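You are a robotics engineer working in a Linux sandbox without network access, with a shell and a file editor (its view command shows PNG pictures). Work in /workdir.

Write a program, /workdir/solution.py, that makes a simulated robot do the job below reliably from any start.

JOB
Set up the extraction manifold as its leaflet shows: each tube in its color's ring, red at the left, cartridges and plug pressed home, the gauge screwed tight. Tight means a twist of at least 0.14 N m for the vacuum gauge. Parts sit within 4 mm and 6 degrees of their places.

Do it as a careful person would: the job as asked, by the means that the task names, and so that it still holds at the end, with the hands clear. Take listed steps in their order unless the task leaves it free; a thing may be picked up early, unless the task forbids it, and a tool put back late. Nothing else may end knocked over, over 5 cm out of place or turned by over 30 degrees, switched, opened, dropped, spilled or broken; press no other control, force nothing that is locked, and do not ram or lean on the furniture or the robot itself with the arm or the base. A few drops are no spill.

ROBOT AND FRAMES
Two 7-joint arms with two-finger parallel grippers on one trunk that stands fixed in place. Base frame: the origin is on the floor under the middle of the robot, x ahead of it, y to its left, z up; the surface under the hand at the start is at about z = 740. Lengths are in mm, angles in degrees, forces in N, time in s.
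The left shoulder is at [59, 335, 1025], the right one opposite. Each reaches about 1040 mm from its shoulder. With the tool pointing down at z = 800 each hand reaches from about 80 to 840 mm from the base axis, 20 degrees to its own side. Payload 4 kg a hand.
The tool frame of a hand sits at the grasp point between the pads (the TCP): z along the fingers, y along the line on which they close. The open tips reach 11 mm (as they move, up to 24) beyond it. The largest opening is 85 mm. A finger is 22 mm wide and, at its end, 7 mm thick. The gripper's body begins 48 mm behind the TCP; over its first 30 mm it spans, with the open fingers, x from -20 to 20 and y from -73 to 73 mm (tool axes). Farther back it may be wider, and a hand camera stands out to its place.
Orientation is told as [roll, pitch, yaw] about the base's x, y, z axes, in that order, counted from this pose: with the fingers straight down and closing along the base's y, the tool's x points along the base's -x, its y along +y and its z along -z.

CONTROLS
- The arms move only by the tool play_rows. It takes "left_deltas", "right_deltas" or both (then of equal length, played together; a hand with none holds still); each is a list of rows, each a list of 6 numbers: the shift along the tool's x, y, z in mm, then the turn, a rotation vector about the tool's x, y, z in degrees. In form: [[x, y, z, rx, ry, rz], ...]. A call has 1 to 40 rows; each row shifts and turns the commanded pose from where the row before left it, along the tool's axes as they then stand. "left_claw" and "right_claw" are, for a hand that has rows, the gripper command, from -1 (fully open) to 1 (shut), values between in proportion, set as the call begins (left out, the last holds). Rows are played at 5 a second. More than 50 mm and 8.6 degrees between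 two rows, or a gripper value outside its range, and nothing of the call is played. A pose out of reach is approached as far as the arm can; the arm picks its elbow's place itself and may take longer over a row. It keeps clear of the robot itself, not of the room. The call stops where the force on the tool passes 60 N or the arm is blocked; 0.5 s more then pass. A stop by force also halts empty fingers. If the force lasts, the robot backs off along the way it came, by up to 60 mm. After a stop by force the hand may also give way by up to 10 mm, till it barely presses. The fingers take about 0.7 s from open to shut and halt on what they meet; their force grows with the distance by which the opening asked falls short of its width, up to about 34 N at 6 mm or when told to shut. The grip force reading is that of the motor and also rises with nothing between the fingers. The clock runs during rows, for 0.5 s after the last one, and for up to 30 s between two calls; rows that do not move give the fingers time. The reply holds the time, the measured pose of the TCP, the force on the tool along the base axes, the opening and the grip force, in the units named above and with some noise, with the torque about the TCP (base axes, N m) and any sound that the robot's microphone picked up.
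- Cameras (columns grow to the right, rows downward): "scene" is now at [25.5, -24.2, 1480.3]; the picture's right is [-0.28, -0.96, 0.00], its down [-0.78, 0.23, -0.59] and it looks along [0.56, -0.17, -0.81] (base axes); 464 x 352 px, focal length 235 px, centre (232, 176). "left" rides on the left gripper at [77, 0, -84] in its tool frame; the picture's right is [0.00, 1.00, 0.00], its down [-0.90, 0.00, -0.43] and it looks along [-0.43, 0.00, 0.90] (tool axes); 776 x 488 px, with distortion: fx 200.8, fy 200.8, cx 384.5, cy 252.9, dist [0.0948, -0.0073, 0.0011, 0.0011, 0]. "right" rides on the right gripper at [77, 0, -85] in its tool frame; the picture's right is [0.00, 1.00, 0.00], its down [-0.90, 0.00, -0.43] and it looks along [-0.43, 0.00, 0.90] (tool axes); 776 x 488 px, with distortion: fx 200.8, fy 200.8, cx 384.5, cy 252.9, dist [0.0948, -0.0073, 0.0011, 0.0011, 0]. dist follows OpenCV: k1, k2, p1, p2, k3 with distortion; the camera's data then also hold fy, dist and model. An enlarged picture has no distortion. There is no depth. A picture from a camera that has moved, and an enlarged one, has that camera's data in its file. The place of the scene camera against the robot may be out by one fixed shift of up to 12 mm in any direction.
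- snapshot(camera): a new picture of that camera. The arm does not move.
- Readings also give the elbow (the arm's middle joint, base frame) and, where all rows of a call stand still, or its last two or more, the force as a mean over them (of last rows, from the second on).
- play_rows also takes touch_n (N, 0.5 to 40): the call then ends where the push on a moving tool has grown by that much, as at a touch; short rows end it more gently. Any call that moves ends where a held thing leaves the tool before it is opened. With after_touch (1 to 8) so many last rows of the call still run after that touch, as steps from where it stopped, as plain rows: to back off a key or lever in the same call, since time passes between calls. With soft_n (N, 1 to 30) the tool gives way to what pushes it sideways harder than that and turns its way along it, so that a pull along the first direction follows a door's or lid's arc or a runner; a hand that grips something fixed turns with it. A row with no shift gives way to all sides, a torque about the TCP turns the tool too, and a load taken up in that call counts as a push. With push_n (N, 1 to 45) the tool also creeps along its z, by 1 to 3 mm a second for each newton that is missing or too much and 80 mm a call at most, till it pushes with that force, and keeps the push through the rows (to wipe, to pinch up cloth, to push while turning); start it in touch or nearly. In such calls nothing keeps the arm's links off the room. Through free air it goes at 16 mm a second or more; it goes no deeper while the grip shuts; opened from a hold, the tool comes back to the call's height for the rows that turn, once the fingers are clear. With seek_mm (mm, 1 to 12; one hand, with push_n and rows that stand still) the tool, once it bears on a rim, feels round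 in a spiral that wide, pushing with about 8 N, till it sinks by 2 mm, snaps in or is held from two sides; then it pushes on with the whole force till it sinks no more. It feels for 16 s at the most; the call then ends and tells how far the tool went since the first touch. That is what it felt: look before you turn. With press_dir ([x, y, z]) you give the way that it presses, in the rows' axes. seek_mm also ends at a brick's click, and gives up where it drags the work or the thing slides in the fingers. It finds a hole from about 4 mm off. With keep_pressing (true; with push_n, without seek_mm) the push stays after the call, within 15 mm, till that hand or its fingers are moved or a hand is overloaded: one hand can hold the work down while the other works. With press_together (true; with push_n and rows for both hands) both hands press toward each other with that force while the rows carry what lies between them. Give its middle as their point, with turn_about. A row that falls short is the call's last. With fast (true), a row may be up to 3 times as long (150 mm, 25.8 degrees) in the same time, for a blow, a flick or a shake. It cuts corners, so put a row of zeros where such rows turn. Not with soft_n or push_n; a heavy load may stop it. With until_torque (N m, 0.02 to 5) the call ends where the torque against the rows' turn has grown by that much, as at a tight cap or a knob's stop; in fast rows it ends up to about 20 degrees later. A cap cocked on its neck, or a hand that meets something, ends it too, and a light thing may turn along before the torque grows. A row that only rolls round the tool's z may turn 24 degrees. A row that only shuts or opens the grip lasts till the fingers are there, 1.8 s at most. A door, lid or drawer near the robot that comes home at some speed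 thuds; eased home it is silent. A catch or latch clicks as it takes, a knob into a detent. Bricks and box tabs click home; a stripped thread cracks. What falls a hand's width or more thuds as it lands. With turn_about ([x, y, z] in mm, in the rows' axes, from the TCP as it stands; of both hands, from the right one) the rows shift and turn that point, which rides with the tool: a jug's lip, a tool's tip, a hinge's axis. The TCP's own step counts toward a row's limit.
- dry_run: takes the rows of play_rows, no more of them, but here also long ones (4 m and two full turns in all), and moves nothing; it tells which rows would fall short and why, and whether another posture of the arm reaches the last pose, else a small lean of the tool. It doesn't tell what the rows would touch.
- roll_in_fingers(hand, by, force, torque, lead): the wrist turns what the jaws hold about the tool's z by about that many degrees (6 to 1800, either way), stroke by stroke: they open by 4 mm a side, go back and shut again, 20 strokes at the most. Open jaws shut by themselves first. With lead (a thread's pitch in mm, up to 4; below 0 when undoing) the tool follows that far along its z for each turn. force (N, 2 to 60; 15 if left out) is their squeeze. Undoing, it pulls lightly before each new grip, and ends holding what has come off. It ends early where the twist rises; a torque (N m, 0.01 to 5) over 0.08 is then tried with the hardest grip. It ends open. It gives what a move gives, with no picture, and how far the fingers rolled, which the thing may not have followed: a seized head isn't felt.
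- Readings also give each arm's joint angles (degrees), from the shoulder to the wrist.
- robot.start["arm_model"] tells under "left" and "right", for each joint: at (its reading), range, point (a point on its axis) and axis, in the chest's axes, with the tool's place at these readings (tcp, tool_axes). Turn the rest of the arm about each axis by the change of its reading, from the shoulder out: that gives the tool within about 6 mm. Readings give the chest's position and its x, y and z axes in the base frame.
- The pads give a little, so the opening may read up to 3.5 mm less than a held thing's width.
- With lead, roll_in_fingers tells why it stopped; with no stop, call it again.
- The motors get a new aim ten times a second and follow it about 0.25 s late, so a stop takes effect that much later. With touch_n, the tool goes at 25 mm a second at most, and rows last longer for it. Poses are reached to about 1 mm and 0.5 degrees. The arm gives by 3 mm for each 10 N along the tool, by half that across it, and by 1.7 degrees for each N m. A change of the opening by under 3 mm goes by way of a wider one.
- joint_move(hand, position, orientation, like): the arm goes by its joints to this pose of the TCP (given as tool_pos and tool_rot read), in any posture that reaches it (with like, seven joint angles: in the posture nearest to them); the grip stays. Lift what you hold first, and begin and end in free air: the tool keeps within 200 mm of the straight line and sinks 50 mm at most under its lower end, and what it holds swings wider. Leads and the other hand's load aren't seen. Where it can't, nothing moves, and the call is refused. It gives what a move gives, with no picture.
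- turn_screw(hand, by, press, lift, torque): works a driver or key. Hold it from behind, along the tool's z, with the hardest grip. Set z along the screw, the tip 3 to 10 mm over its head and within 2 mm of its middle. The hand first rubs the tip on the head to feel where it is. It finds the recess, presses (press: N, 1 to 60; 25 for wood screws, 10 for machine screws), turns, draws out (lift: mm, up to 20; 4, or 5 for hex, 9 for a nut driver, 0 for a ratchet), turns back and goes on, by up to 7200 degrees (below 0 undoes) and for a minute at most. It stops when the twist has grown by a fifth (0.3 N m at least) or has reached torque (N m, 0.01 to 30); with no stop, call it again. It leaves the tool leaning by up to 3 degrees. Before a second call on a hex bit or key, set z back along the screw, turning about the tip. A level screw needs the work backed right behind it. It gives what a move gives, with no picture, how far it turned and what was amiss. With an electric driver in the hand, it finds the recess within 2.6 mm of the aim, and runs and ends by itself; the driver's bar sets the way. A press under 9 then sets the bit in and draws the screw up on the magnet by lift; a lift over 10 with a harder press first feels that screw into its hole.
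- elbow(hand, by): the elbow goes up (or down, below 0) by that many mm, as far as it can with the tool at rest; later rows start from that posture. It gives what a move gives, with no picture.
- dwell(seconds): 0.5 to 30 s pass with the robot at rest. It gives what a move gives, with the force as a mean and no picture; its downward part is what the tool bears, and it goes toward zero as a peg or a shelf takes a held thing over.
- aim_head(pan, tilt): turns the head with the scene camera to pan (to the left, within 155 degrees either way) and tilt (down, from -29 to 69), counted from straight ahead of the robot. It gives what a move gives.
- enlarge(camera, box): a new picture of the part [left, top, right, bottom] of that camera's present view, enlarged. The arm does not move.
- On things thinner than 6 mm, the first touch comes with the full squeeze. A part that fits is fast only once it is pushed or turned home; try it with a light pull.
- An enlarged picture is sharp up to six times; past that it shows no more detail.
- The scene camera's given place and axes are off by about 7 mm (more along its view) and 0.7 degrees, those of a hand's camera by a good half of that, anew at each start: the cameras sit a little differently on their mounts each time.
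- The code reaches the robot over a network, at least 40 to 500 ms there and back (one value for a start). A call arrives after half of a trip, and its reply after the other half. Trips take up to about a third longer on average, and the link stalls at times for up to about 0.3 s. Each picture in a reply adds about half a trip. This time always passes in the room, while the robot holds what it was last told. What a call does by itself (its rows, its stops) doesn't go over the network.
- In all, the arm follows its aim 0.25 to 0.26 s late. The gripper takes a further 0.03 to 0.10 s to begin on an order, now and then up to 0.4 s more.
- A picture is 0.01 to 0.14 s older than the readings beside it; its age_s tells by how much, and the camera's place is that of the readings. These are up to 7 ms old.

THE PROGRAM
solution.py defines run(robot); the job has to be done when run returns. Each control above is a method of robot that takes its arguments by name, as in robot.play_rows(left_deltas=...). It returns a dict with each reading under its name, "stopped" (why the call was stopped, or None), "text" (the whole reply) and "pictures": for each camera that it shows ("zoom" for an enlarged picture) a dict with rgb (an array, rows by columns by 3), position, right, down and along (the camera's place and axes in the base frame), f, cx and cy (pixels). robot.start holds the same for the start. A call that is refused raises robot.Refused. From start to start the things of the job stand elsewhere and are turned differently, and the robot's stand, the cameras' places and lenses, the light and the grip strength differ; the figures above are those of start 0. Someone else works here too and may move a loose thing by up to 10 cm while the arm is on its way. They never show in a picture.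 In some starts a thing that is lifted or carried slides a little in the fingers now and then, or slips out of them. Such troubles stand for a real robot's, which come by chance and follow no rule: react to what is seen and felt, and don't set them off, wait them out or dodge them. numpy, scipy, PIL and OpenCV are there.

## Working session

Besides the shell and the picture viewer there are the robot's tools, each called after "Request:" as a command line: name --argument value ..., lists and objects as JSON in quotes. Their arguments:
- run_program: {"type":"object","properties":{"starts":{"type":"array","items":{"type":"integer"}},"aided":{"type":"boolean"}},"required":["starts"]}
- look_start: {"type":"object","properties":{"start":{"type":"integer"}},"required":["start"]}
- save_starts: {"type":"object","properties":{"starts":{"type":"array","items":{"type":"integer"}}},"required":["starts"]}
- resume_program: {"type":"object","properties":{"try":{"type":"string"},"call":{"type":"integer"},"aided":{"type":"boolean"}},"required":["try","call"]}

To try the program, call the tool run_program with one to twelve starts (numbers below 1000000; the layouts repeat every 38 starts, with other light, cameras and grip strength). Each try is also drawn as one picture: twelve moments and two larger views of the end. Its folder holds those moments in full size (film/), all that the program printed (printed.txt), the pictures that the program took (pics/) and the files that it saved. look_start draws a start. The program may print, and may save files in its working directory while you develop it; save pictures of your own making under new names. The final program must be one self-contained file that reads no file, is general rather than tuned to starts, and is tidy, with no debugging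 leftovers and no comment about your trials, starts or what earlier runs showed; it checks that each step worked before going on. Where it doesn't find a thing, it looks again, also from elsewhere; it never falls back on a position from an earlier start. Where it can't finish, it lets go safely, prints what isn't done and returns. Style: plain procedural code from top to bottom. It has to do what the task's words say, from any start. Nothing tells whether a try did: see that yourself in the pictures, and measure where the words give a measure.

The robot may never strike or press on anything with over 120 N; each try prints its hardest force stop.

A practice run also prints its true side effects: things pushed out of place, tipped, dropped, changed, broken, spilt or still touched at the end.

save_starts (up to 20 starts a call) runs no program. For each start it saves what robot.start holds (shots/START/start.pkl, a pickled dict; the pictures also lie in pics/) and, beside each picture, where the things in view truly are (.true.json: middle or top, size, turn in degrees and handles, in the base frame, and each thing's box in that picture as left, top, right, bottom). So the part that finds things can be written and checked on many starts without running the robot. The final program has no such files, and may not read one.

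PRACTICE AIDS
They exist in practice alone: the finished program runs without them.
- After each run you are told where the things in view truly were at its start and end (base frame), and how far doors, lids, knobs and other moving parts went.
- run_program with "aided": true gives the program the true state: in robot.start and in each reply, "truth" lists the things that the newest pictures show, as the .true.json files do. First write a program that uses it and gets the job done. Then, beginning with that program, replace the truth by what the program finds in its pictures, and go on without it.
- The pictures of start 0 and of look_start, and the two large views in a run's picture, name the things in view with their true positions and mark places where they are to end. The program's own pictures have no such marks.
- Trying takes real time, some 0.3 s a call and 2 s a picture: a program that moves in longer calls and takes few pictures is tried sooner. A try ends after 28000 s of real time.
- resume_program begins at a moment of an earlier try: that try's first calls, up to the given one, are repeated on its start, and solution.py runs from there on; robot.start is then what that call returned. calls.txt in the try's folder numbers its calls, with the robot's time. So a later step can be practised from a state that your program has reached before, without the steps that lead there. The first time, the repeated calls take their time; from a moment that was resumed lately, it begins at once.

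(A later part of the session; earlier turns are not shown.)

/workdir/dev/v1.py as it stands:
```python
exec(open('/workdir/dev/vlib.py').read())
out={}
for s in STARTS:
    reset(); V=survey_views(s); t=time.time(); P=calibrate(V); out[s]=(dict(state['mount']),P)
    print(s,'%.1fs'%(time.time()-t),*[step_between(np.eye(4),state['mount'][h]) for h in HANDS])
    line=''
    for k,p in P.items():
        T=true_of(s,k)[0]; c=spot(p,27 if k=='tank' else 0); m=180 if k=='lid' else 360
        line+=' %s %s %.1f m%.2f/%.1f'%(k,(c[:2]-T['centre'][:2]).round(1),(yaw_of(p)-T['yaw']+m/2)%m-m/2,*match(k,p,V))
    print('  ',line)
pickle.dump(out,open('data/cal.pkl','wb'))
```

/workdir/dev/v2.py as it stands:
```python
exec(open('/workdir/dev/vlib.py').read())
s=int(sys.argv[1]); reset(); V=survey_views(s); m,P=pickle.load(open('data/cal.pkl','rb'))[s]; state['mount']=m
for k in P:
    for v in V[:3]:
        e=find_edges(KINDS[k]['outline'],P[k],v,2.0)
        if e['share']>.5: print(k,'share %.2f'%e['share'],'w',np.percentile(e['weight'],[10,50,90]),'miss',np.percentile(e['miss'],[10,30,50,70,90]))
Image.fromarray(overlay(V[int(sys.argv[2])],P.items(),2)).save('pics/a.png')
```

```bash
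cd /workdir && python dev/v3.py save >/dev/null && python dev/v1.py && python dev/v2.py 8 1 >/dev/null
```

```text
3 3.1s [ 0.65 -1.95  6.69 -0.09 -0.19  0.05] [ 1.18  1.63 -7.86  0.15 -0.07 -0.2 ]
    tank [ 0.4 -0.2] 0.3 m0.88/5.8 rack [-0.2 -0.3] 0.5 m0.96/3.0 lid [ 0.3 -0.4] 0.1 m0.90/7.3 holder [ 0.6 -0.1] 0.0 m0.70/5.4
6 3.2s [ 1.9  -4.45 -0.45  0.2  -0.17 -0.02] [-1.88  1.76  0.83 -0.24  0.27 -0.19]
    tank [-0.6 -0.4] -0.1 m0.85/6.1 rack [-0.8  0.7] -0.1 m0.94/3.3 lid [-0.6  0.4] 0.2 m0.88/7.0 holder [0.2 0.1] -0.0 m0.72/5.4
8 3.0s [ 2.48 -1.54 -0.65  0.08 -0.12 -0.08] [-0.78 -0.45 -0.88  0.    0.25  0.22]
    tank [0.3 0.1] -0.5 m0.82/5.1 rack [-0.2 -0.4] 0.0 m0.91/4.2 lid [0.8 0.1] -0.5 m0.88/6.8 holder [ 1.3 -0.4] -0.1 m0.74/5.4
12 2.9s [-1.35 -0.61  7.8  -0.03 -0.39  0.09] [-0.44 -3.45  2.55  0.02 -0.16  0.28]
    tank [ 0.5 -0.3] 0.2 m0.86/4.9 rack [ 0.  -0.1] 0.2 m0.92/6.9 lid [-0.1 -0.5] 0.1 m0.87/2.9 holder [ 0.7 -0.1] 0.0 m0.72/5.4
15 2.9s [ 1.27  0.66 -1.05 -0.14  0.32 -0.01] [ 1.79  1.26 -7.99  0.49 -0.17  0.2 ]
    tank [ 0.6 -0.7] -0.5 m0.86/5.9 rack [0.4 0.1] 0.4 m0.95/3.6 lid [ 0.1 -1. ] -0.1 m0.86/6.4 holder [ 0.7 -0.6] -0.0 m0.69/4.8
17 2.9s [ 1.39  2.34 -2.79  0.05 -0.14 -0.21] [ 0.63  6.16 -0.24  0.   -0.5   0.25]
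    tank [-0.4  0.1] -0.2 m0.85/5.2 rack [-0.7 -0.3] 0.4 m0.96/4.5 lid [-0.5  0.2] 0.1 m0.91/7.2 holder [-0.1  0.2] 0.1 m0.70/5.9
22 3.0s [-2.18 -1.15  0.54  0.09  0.1   0.09] [ 1.4   1.    2.55  0.06 -0.13 -0.01]
    tank [ 0.4 -0.7] -0.4 m0.78/5.2 rack [-0.6 -0.6] 0.1 m0.93/1.7 lid [-0.1 -0.2] 0.1 m0.79/4.8 holder [ 0.8 -0.1] -0.1 m0.60/6.0
26 3.0s [-0.35  3.82  0.77 -0.01 -0.01  0.07] [ 2.23  3.16 -4.61 -0.05 -0.57  0.02]
    tank [-0.6 -1. ] 0.4 m0.84/4.8 rack [-0.   0.1] 0.4 m0.93/3.5 lid [ 0.2 -0.2] 0.0 m0.90/7.2 holder [ 0.3 -0. ] -0.0 m0.69/5.4
27 3.1s [-0.91  2.15  0.22 -0.26 -0.58 -0.04] [ 1.79  5.42 -2.25  0.15 -0.12  0.16]
    tank [0.2 0.5] 0.2 m0.78/4.8 rack [ 0.2 -0.1] 0.2 m0.94/3.4 lid [0.4 0.2] -0.1 m0.90/7.2 holder [1.1 0.2] -0.1 m0.68/5.4
30 2.8s [-2.12 -1.57  5.96 -0.15 -0.18 -0.19] [-5.13 -1.89 -1.12  0.52 -0.14  0.22]
    tank [-0.1  0.1] -0.5 m0.85/3.9 rack [-0.1 -0.1] 0.1 m0.92/4.2 lid [ 0.5 -0.1] -0.0 m0.91/6.9 holder [ 1.  -0.2] -0.3 m0.73/5.2
```

View /workdir/pics/a.png

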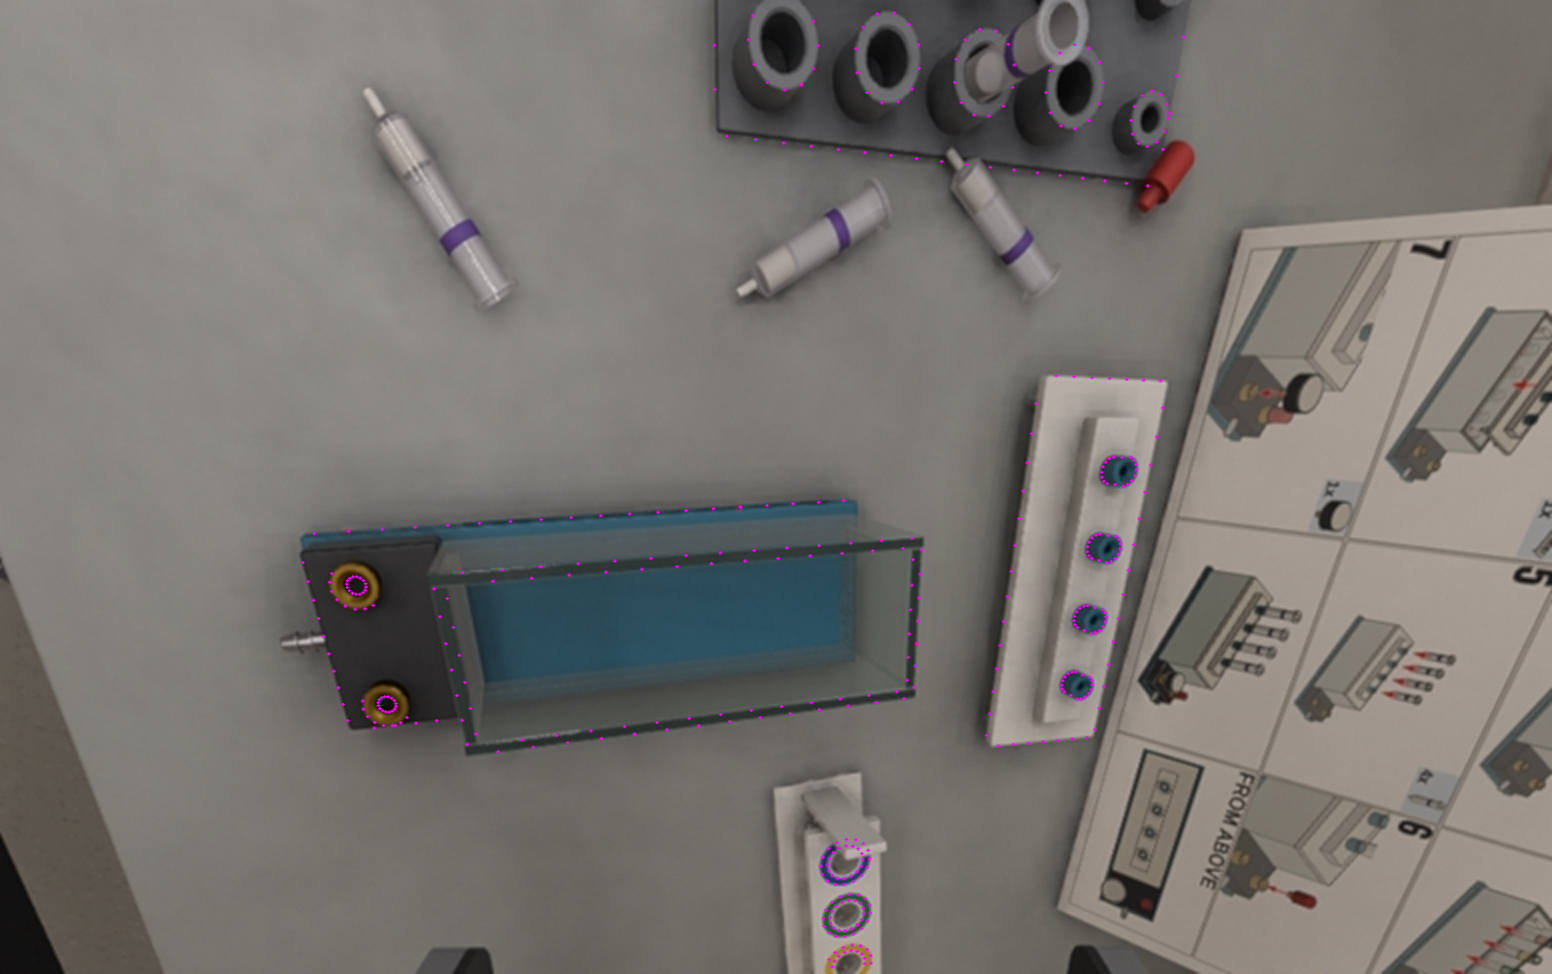

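```bash
cd /workdir; ls -la . src dev data
```

```text
.:
total 80
drwxr-xr-x  9 agent agent  4096 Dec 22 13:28 .
drwxr-xr-x 22 root  root   4096 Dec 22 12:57 ..
drwxr-xr-x 17 agent agent  4096 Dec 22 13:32 data
drwxr-xr-x  2 agent agent  4096 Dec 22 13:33 dev
drwxr-xr-x  2 agent agent  4096 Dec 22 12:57 pics
drwxr-xr-x 37 agent agent  4096 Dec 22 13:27 runs
drwxr-xr-x 40 agent agent  4096 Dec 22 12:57 shots
-rw-r--r--  1 agent agent 11238 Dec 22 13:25 solution.py
drwxr-xr-x  2 agent agent  4096 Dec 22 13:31 src
drwxr-xr-x  3 agent agent  4096 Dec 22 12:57 start0
-rw-r--r--  1 agent agent 25837 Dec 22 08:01 truth.txt

data:
total 80
drwxr-xr-x 17 agent agent 4096 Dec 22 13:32 .
drwxr-xr-x  9 agent agent 4096 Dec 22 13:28 ..
-rw-r--r--  1 agent agent 9994 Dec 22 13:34 cal.pkl
drwxr-xr-x  2 agent agent 4096 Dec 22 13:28 s12
drwxr-xr-x  2 agent agent 4096 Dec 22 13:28 s15
drwxr-xr-x  2 agent agent 4096 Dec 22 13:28 s17
drwxr-xr-x  2 agent agent 4096 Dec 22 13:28 s22
drwxr-xr-x  2 agent agent 4096 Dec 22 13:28 s26
drwxr-xr-x  2 agent agent 4096 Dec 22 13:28 s27
drwxr-xr-x  2 agent agent 4096 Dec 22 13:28 s3
drwxr-xr-x  2 agent agent 4096 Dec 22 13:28 s30
drwxr-xr-x  2 agent agent 4096 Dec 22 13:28 s6
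drwxr-xr-x  2 agent agent 4096 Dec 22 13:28 s8
drwxr-xr-x  2 agent agent 4096 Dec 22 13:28 x010
drwxr-xr-x  2 agent agent 4096 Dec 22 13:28 x013
drwxr-xr-x  2 agent agent 4096 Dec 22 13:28 x014
drwxr-xr-x  2 agent agent 4096 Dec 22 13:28 x015
drwxr-xr-x  2 agent agent 4096 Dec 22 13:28 x016

dev:
total 116
drwxr-xr-x 2 agent agent 4096 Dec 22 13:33 .
drwxr-xr-x 9 agent agent 4096 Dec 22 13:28 ..
-rw-r--r-- 1 agent agent 2308 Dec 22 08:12 base.py
-rw-r--r-- 1 agent agent  777 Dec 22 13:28 crop.py
-rw-r--r-- 1 agent agent  938 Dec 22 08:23 meas1.py
-rw-r--r-- 1 agent agent 2149 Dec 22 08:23 meas2.py
-rw-r--r-- 1 agent agent 1246 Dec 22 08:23 meas3.py
-rw-r--r-- 1 agent agent 5134 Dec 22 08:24 meas4.py
-rw-r--r-- 1 agent agent  727 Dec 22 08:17 mont.py
-rw-r--r-- 1 agent agent  754 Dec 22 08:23 p2.pkl
-rw-r--r-- 1 agent agent  855 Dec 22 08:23 p3.pkl
-rw-r--r-- 1 agent agent 1355 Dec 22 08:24 p4.pkl
-rw-r--r-- 1 agent agent  626 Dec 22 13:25 survey_prog.py
-rw-r--r-- 1 agent agent  753 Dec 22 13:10 t1.py
-rw-r--r-- 1 agent agent 1277 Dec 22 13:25 t2.py
-rw-r--r-- 1 agent agent 1157 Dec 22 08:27 t_kin.py
-rw-r--r-- 1 agent agent  268 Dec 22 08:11 truth.py
-rw-r--r-- 1 agent agent  569 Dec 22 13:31 v1.py
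-rw-r--r-- 1 agent agent  466 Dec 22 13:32 v2.py
-rw-r--r-- 1 agent agent 3087 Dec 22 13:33 v3.py
-rw-r--r-- 1 agent agent 5688 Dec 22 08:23 vis0.py
-rw-r--r-- 1 agent agent 1306 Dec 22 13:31 vlib.py
-rw-r--r-- 1 agent agent 1182 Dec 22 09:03 x1.py
-rw-r--r-- 1 agent agent 1376 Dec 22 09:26 x2.py
-rw-r--r-- 1 agent agent  743 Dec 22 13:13 x3.py
-rw-r--r-- 1 agent agent  852 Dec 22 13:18 x4.py
-rw-r--r-- 1 agent agent 4043 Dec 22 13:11 xlib.py

src:
total 44
drwxr-xr-x 2 agent agent  4096 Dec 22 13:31 .
drwxr-xr-x 9 agent agent  4096 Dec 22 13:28 ..
-rw-r--r-- 1 agent agent  2843 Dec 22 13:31 10_head.py
-rw-r--r-- 1 agent agent  8960 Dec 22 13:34 20_models.py
-rw-r--r-- 1 agent agent 14729 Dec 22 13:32 30_vision.py
-rw-r--r-- 1 agent agent  3727 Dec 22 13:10 40_arm.py
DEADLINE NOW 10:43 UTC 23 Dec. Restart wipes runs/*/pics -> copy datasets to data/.
Commanded pose persists between calls (track it; stiction +-0.8 mm). Vertical tool reach: ~700 mm horizontal from shoulder (57,+-334) -> tilted grips needed. joint_move may be Refused.
Exp (dev/xlib.py, x1, x2; start 7): rack by post (tip 22 below post top) works, 1.1 N, seats at z=14. tube bottom seats z=18. lid origin seats z=77 (1.9 N), port top 131.
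cartridge: flange grip works, first contact 2 mm in port, 'heard: snap' at ~10 N, seated bottom z=120.5; flange slides at ~17 N with 20 N grip.
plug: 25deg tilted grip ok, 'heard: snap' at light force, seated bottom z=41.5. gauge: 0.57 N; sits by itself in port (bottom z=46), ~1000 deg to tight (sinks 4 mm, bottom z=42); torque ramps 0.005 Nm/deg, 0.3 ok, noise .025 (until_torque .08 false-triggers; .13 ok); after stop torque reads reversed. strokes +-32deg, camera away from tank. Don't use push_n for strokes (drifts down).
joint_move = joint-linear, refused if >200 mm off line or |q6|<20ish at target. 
```

```bash
cd /workdir; cat src/10_head.py src/20_models.py
```

```text
"""Sets up the solid phase extraction manifold as its leaflet shows.

Order of work: rack into the tank (red ring away from the valve block), the four tubes, the lid,
the four cartridges, the vent plug in the rear port, the vacuum gauge in the front port.
Things are found by fitting outline models to the hand cameras' pictures. Grips and paths are
chosen against a model of the arms and the bench. Lengths are in mm, poses are 4 x 4 matrices.
"""
import itertools

import cv2
import numpy as np
from scipy.ndimage import map_coordinates
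from scipy.spatial.transform import Rotation

TABLE = 740.0
HANDS = ("left", "right")
UP = np.array([0.0, 0.0, 1.0])
FINGERS_DOWN = np.diag([-1.0, 1.0, -1.0, 1.0])

state = {}      # the robot, its newest readings, its cameras and its arms
things = {}     # name -> kind, pose, and whether it is held or in its place


class Setback(Exception):
    """A step did not work out; it may be tried again."""


# ---------------------------------------------------------------- poses

def shift(x=0.0, y=0.0, z=0.0):
    x, y, z = np.broadcast_arrays(x, y, z)
    pose = np.tile(np.eye(4), x.shape + (1, 1))
    pose[..., :3, 3] = np.stack([x, y, z], -1)
    return pose


def turn(axis, degrees):
    angle = np.radians(np.asarray(degrees, float))
    i, j = {"x": (1, 2), "y": (2, 0), "z": (0, 1)}[axis]
    pose = np.tile(np.eye(4), angle.shape + (1, 1))
    pose[..., i, i] = pose[..., j, j] = np.cos(angle)
    pose[..., j, i] = np.sin(angle)
    pose[..., i, j] = -np.sin(angle)
    return pose


def nudge(step):
    """The pose of a shift (mm) and a rotation vector (degrees)."""
    pose = shift(*step[:3])
    pose[:3, :3] = cv2.Rodrigues(np.radians(np.array(step[3:6], float)))[0]
    return pose


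def step_between(a, b):
    change = np.linalg.inv(a) @ b
    return np.r_[change[:3, 3], Rotation.from_matrix(change[:3, :3]).as_rotvec(degrees=True)]


def carry(pose, points):
    return np.asarray(points, float) @ np.swapaxes(pose[..., :3, :3], -1, -2) + pose[..., None, :3, 3]


def spot(pose, x=0.0, y=0.0, z=0.0):
    return pose[..., :3, :3] @ np.array([x, y, z]) + pose[..., :3, 3]


def norm(v):
    return np.linalg.norm(v, axis=-1)


def unit(v):
    return v / (norm(v)[..., None] + 1e-9)


def dot(a, b):
    return (a * b).sum(-1)


def yaw_of(pose):
    return np.degrees(np.arctan2(pose[1, 0], pose[0, 0]))


def tilt_of(pose):
    return np.degrees(np.arccos(np.clip(pose[..., 2, 2], -1, 1)))


def along(origin, axis):
    """A pose with this origin and z axis whose y axis is level."""
    heading = np.degrees(np.arctan2(axis[..., 1], axis[..., 0]))
    tilt = np.degrees(np.arccos(np.clip(axis[..., 2], -1, 1)))
    return shift(*np.moveaxis(origin, -1, 0)) @ turn("z", heading) @ turn("y", tilt)


def grid(*axes):
    return np.array(list(itertools.product(*axes)), float).T



# ---------------------------------------------------------------- what the things look like

HUES = {"red": (190, 50, 45), "yellow": (200, 160, 50), "green": (50, 130, 70), "blue": (50, 80, 160),
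        "teal": (40, 100, 125), "purple": (110, 70, 150)}
SHADES = [*HUES, "light", "dark"]
RING_COLOURS = ("red", "yellow", "green", "blue")
ROW = (-57.0, -19.0, 19.0, 57.0)        # rings of the rack and ports of the lid, along their length
PLUG_PORT, GAUGE_PORT = (134.0, 26.0), (134.0, -26.0)
WIDE_SOCKETS = [(x, y) for x in (-24.0, 22.0) for y in (-92.0, -48.0, -4.0, 40.0)]
SMALL_SOCKETS = [(-24.0, 90.0), (22.0, 90.0)]


def samples(shade, x, y, z, radius, angle, spun=1, upright=0, out=(1, 0), face=(0, 0), back=(0, 0), limit=0.1):
    """Points of an outline at which a shade falls off towards `out`, one row each.

    A point lies at `radius` and `angle` from (x, y, z); a spun one counts its angle from the viewer's side.
    Directions are (radial, axial). A point shows when `face` looks at the viewer and `back` does not.
    """
    limit = limit if any(face) else -1
    columns = (x, y, z, radius, np.radians(angle), spun, upright, *out, *face, *back, limit, SHADES.index(shade))
    return np.stack(np.broadcast_arrays(*columns), -1).reshape(-1, len(columns)).astype(float)


def circle(shade, radius, z, at=(0, 0), count=16, face=(0, 1), **sides):
    return samples(shade, *at, z, radius, (np.arange(count) + 0.5) * 360 / count, face=face, **sides)


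def flanks(shade, radius, low, high, at=(0, 0), count=4, **sides):
    heights = low + (high - low) * (np.arange(count) + 0.5) / count
    return samples(shade, *at, heights, radius, np.array([[-90], [90]]), upright=1, **sides)


def corner(shade, radius, z, end, at=(0, 0), count=16):
    """The edge of a cylinder's upper (1) or lower (-1) end, where it stands against the background."""
    return np.vstack([circle(shade, radius, z, at, count, out=(1, end), face=face, back=back, limit=0)
                      for face, back in (((0, end), (1, 0)), ((1, 0), (0, end)))])


def band(shade, radius, low, high, count):
    rims = [circle(shade, radius, z, count=20, out=(0, end), face=(1, 0)) for z, end in ((low, -1), (high, 1))]
    return np.vstack([flanks(shade, radius, low, high, count=count), *rims])


def frame(shade, x0, x1, half, z, sides="ends long", step=14, **facing):
    """The edges of a level rectangle."""
    rows = []
    facing = {"face": (0, 1), "spun": 0} | facing
    if "long" in sides:
        xs = np.arange(x0 + 5, x1 - 4, step)
        rows += [samples(shade, xs, sign * half, z, 0, 90 * sign, **facing) for sign in (-1, 1)]
    ys = np.linspace(5 - half, half - 5, int(2 * half / step) + 2)
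    rows += [samples(shade, x, ys, z, 0, angle, **facing)
             for x, angle, side in ((x0, 180, "first"), (x1, 0, "last")) if side in sides or "ends" in sides]
    return np.vstack(rows)


def block(x0, x1, half, low, high, y=0.0):
    return [(x0 + x1) / 2, y, low, high, (x1 - x0) / 2, half, 0]


def drum(radius, low, high, at=(0, 0)):
    return [*at, low, high, 0, 0, radius]


def tank_kind(covered):
    rim = [frame("dark", -D.tank_l, D.tank_l, D.tank_w, D.rim_z), frame("dark", -D.tank_li, D.tank_li, D.tank_wi, D.rim_z, out=(-1, 0))]
    return {
        "outline": [*([] if covered else rim),
                    *[circle("yellow", D.brass_r, D.brass_z, (D.port_x, y), face=(0, 1), back=(1, 0)) for y in (-D.port_y, D.port_y)],
                    *[circle("yellow", D.brass_ri, D.brass_zi, (D.port_x, y), out=(-1, 0)) for y in (-D.port_y, D.port_y)],
                    frame("dark", 112, D.block_l, D.block_w, D.block_z, "long last", 9, back=(1, 0)),
                    frame("teal", -D.base_l0, D.base_l1, D.base_w, D.base_z0, face=(1, 0), out=(1, -1), limit=0)],
        "marks": [("yellow", 6, [(*port, 48) for port in (PLUG_PORT, GAUGE_PORT)])],
        "solids": [block(-104, 158, 43, 0, 12), block(100, 154, 39, 0, 40), block(154, 176, 5, 21, 33),
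                   block(-100, 100, 2.5, 0, 97, 34.5), block(-100, 100, 2.5, 0, 97, -34.5),
                   block(-100, -95, 37, 0, 97), block(95, 100, 37, 0, 97),
                   drum(9, 40, 49, PLUG_PORT), drum(9, 40, 49, GAUGE_PORT)]}


def tube_kind(colour):
    return {
        "outline": [band(colour, D.tube_r, D.tube_b0, D.tube_b1, 6), flanks("dark", D.tube_r2, 8, 48, count=3),
                    corner("dark", D.tube_r3, D.tube_top, 1, count=8)],
        "marks": [(colour, 6, [(0, 0, 60)])], "solids": [drum(8, 0, 75)], "length": 75}


def make_kinds():
    return {
    "tank": tank_kind(False),
    "covered tank": tank_kind(True),
    "rack": {
        "outline": [circle(colour, radius, D.ring_z, (x, 0), out=(out, 0))
                    for colour, x in zip(RING_COLOURS, ROW) for radius, out in ((D.ring_ro, 1), (D.ring_ri, -1))],
        "marks": [(colour, 11, [(x, 0, 46)]) for colour, x in zip(RING_COLOURS, ROW)],
        "solids": [block(-92, 92, 29, 0, 4), block(-81, 81, 22, 0, 46),
                   block(-86, -80, 12, 0, 80), block(80, 86, 12, 0, 80)]},
    "lid": {
        "outline": [*[part for x in ROW for part in (
            corner("teal", D.lport_r, D.lport_z1, 1, (x, 0)), corner("teal", D.lport_r0, D.lport_z0, -1, (x, 0)),
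            flanks("teal", D.lport_r0, 43, 52, (x, 0), 1))],
            frame("light", -D.lid_l, D.lid_l, D.lid_w, D.lid_z1, back=(1, 0)), frame("light", -D.lid_l, D.lid_l, D.lid_w, D.lid_z0, face=(1, 0), out=(1, -1), limit=0)],
        "marks": [("teal", 5, [(x, 0, 49) for x in ROW[:2]])],
        "solids": [block(-95, 95, 32, 0, 20), block(-100, 100, 37, 20, 28), block(-82, 82, 13, 28, 42),
                   *[drum(7.5, 42, 54, (x, 0)) for x in ROW]]},
    "holder": {
        "outline": [*[circle("light", D.sock_r if at[0] < 0 else D.sock_r2, D.sock_z if at[0] < 0 else D.sock_z2, (-D.sock_x if at[0] < 0 else D.sock_x2, at[1] + D.sock_dy), 12) for at in WIDE_SOCKETS],
                    *[circle("light", D.ssock_r if at[0] < 0 else D.ssock_r2, D.ssock_z if at[0] < 0 else D.ssock_z2, (-D.ssock_x if at[0] < 0 else D.ssock_x2, D.ssock_y), 12) for at in SMALL_SOCKETS],
                    frame("dark", -D.hold_w, D.hold_w, D.hold_l, D.hold_z)],
        "marks": [("dark", 5, [(*at, 30) for at in WIDE_SOCKETS] + [(*at, 18) for at in SMALL_SOCKETS])],
        "solids": [block(-44, 44, 112, 0, 5), *[drum(14, 5, 32, at) for at in WIDE_SOCKETS],
                   *[drum(10, 5, 21, at) for at in SMALL_SOCKETS]]},
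    **{colour + " tube": tube_kind(colour) for colour in RING_COLOURS},
    "cartridge": {
        "outline": [band("purple", D.cb_r, D.cb_0, D.cb_1, 3), flanks("light", D.c_r, 14, 70, count=8),
                    corner("light", D.cf_r, D.cf_z, 1), flanks("light", D.ct_r, 1, 9, count=3),
                    corner("light", 1.2, D.ct_z, -1, count=6)],
        "marks": [("purple", 5, [(0, 0, 52)])],
        "solids": [drum(2, 0, 10), drum(7.8, 10, 72.5), drum(11, 72.5, 75)], "length": 75},
    "plug": {
        "outline": [flanks("red", D.p_r, 11, 27), corner("red", D.p_rt, D.p_z1, 1), corner("red", D.p_rb, D.p_z0, -1),
                    flanks("red", D.ps_r, 1, 7, count=3, face=(0, -1), limit=-0.4)],
        "marks": [("red", 6, [(0, 0, 19)])], "solids": [drum(4, 0, 9), drum(8, 9, 29)], "length": 29},
    "gauge": {
        "outline": [circle("light", D.dial_r, D.dial_z, count=24, limit=0.2), flanks("dark", D.g_r, 20, 34),
                    corner("dark", D.g_rt, D.g_z1, 1, count=24), corner("dark", D.g_rb, D.g_z0, -1, count=24),
                    flanks("yellow", D.gs_r, 1, 8, count=3, face=(0, -1), limit=-0.4),
                    flanks("yellow", D.gn_r, 10, 16, count=3, face=(0, -1), limit=-0.3)],
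        "marks": [("light", 12, [(0, 0, 36)]), ("yellow", 5, [(0, 0, 9)])],
        "solids": [drum(4, 0, 9), drum(8, 9, 18), drum(20, 18, 36)], "length": 36},
}
class D:
    tank_l=99.0; tank_w=36.0; tank_li=95.1; tank_wi=32.1; rim_z=96.2; brass_r=9.5; brass_z=48.5; brass_ri=3.6; brass_zi=46.8; port_x=134.0; port_y=26.0
    block_l=154.0; block_w=40.0; block_z=35.4; base_l0=103.5; base_l1=157.7; base_w=42.7; base_z0=4.7
    tube_r=8; tube_b0=51; tube_b1=68; tube_r2=8; tube_r3=8; tube_top=75
    ring_z=45.9; ring_ro=15.3; ring_ri=11.0; lport_r=7.0; lport_r0=6.5; lport_z1=52.2; lport_z0=42.7; lid_l=99.8; lid_w=36.8; lid_z1=26.8; lid_z0=20.5
    sock_r=14.1; sock_z=30.7; sock_x=24.2; sock_x2=21.8; sock_r2=14.1; sock_z2=30.8; sock_dy=-0.4; ssock_x=24.2; ssock_x2=24.8; ssock_r2=10.0; ssock_z2=18.7; ssock_r=10.0; ssock_z=18.6; ssock_y=89.5; hold_w=45.0; hold_l=113.2; hold_z=1.6
    cb_r=7.8; cb_0=49; cb_1=55; c_r=7.8; cf_r=11; cf_z=74.5; ct_r=2; ct_z=0
    p_r=8; p_rt=7.5; p_z1=28.5; p_rb=7.5; p_z0=9.5; ps_r=4
    dial_r=18; dial_z=36; g_r=20; g_rt=19.7; g_z1=35.7; g_rb=19.7; g_z0=18.3; gs_r=3.7; gn_r=7
def rebuild():
    KINDS.update(make_kinds())
    for kind in KINDS.values(): kind["outline"] = np.vstack(kind["outline"])
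KINDS = {}
rebuild()
```

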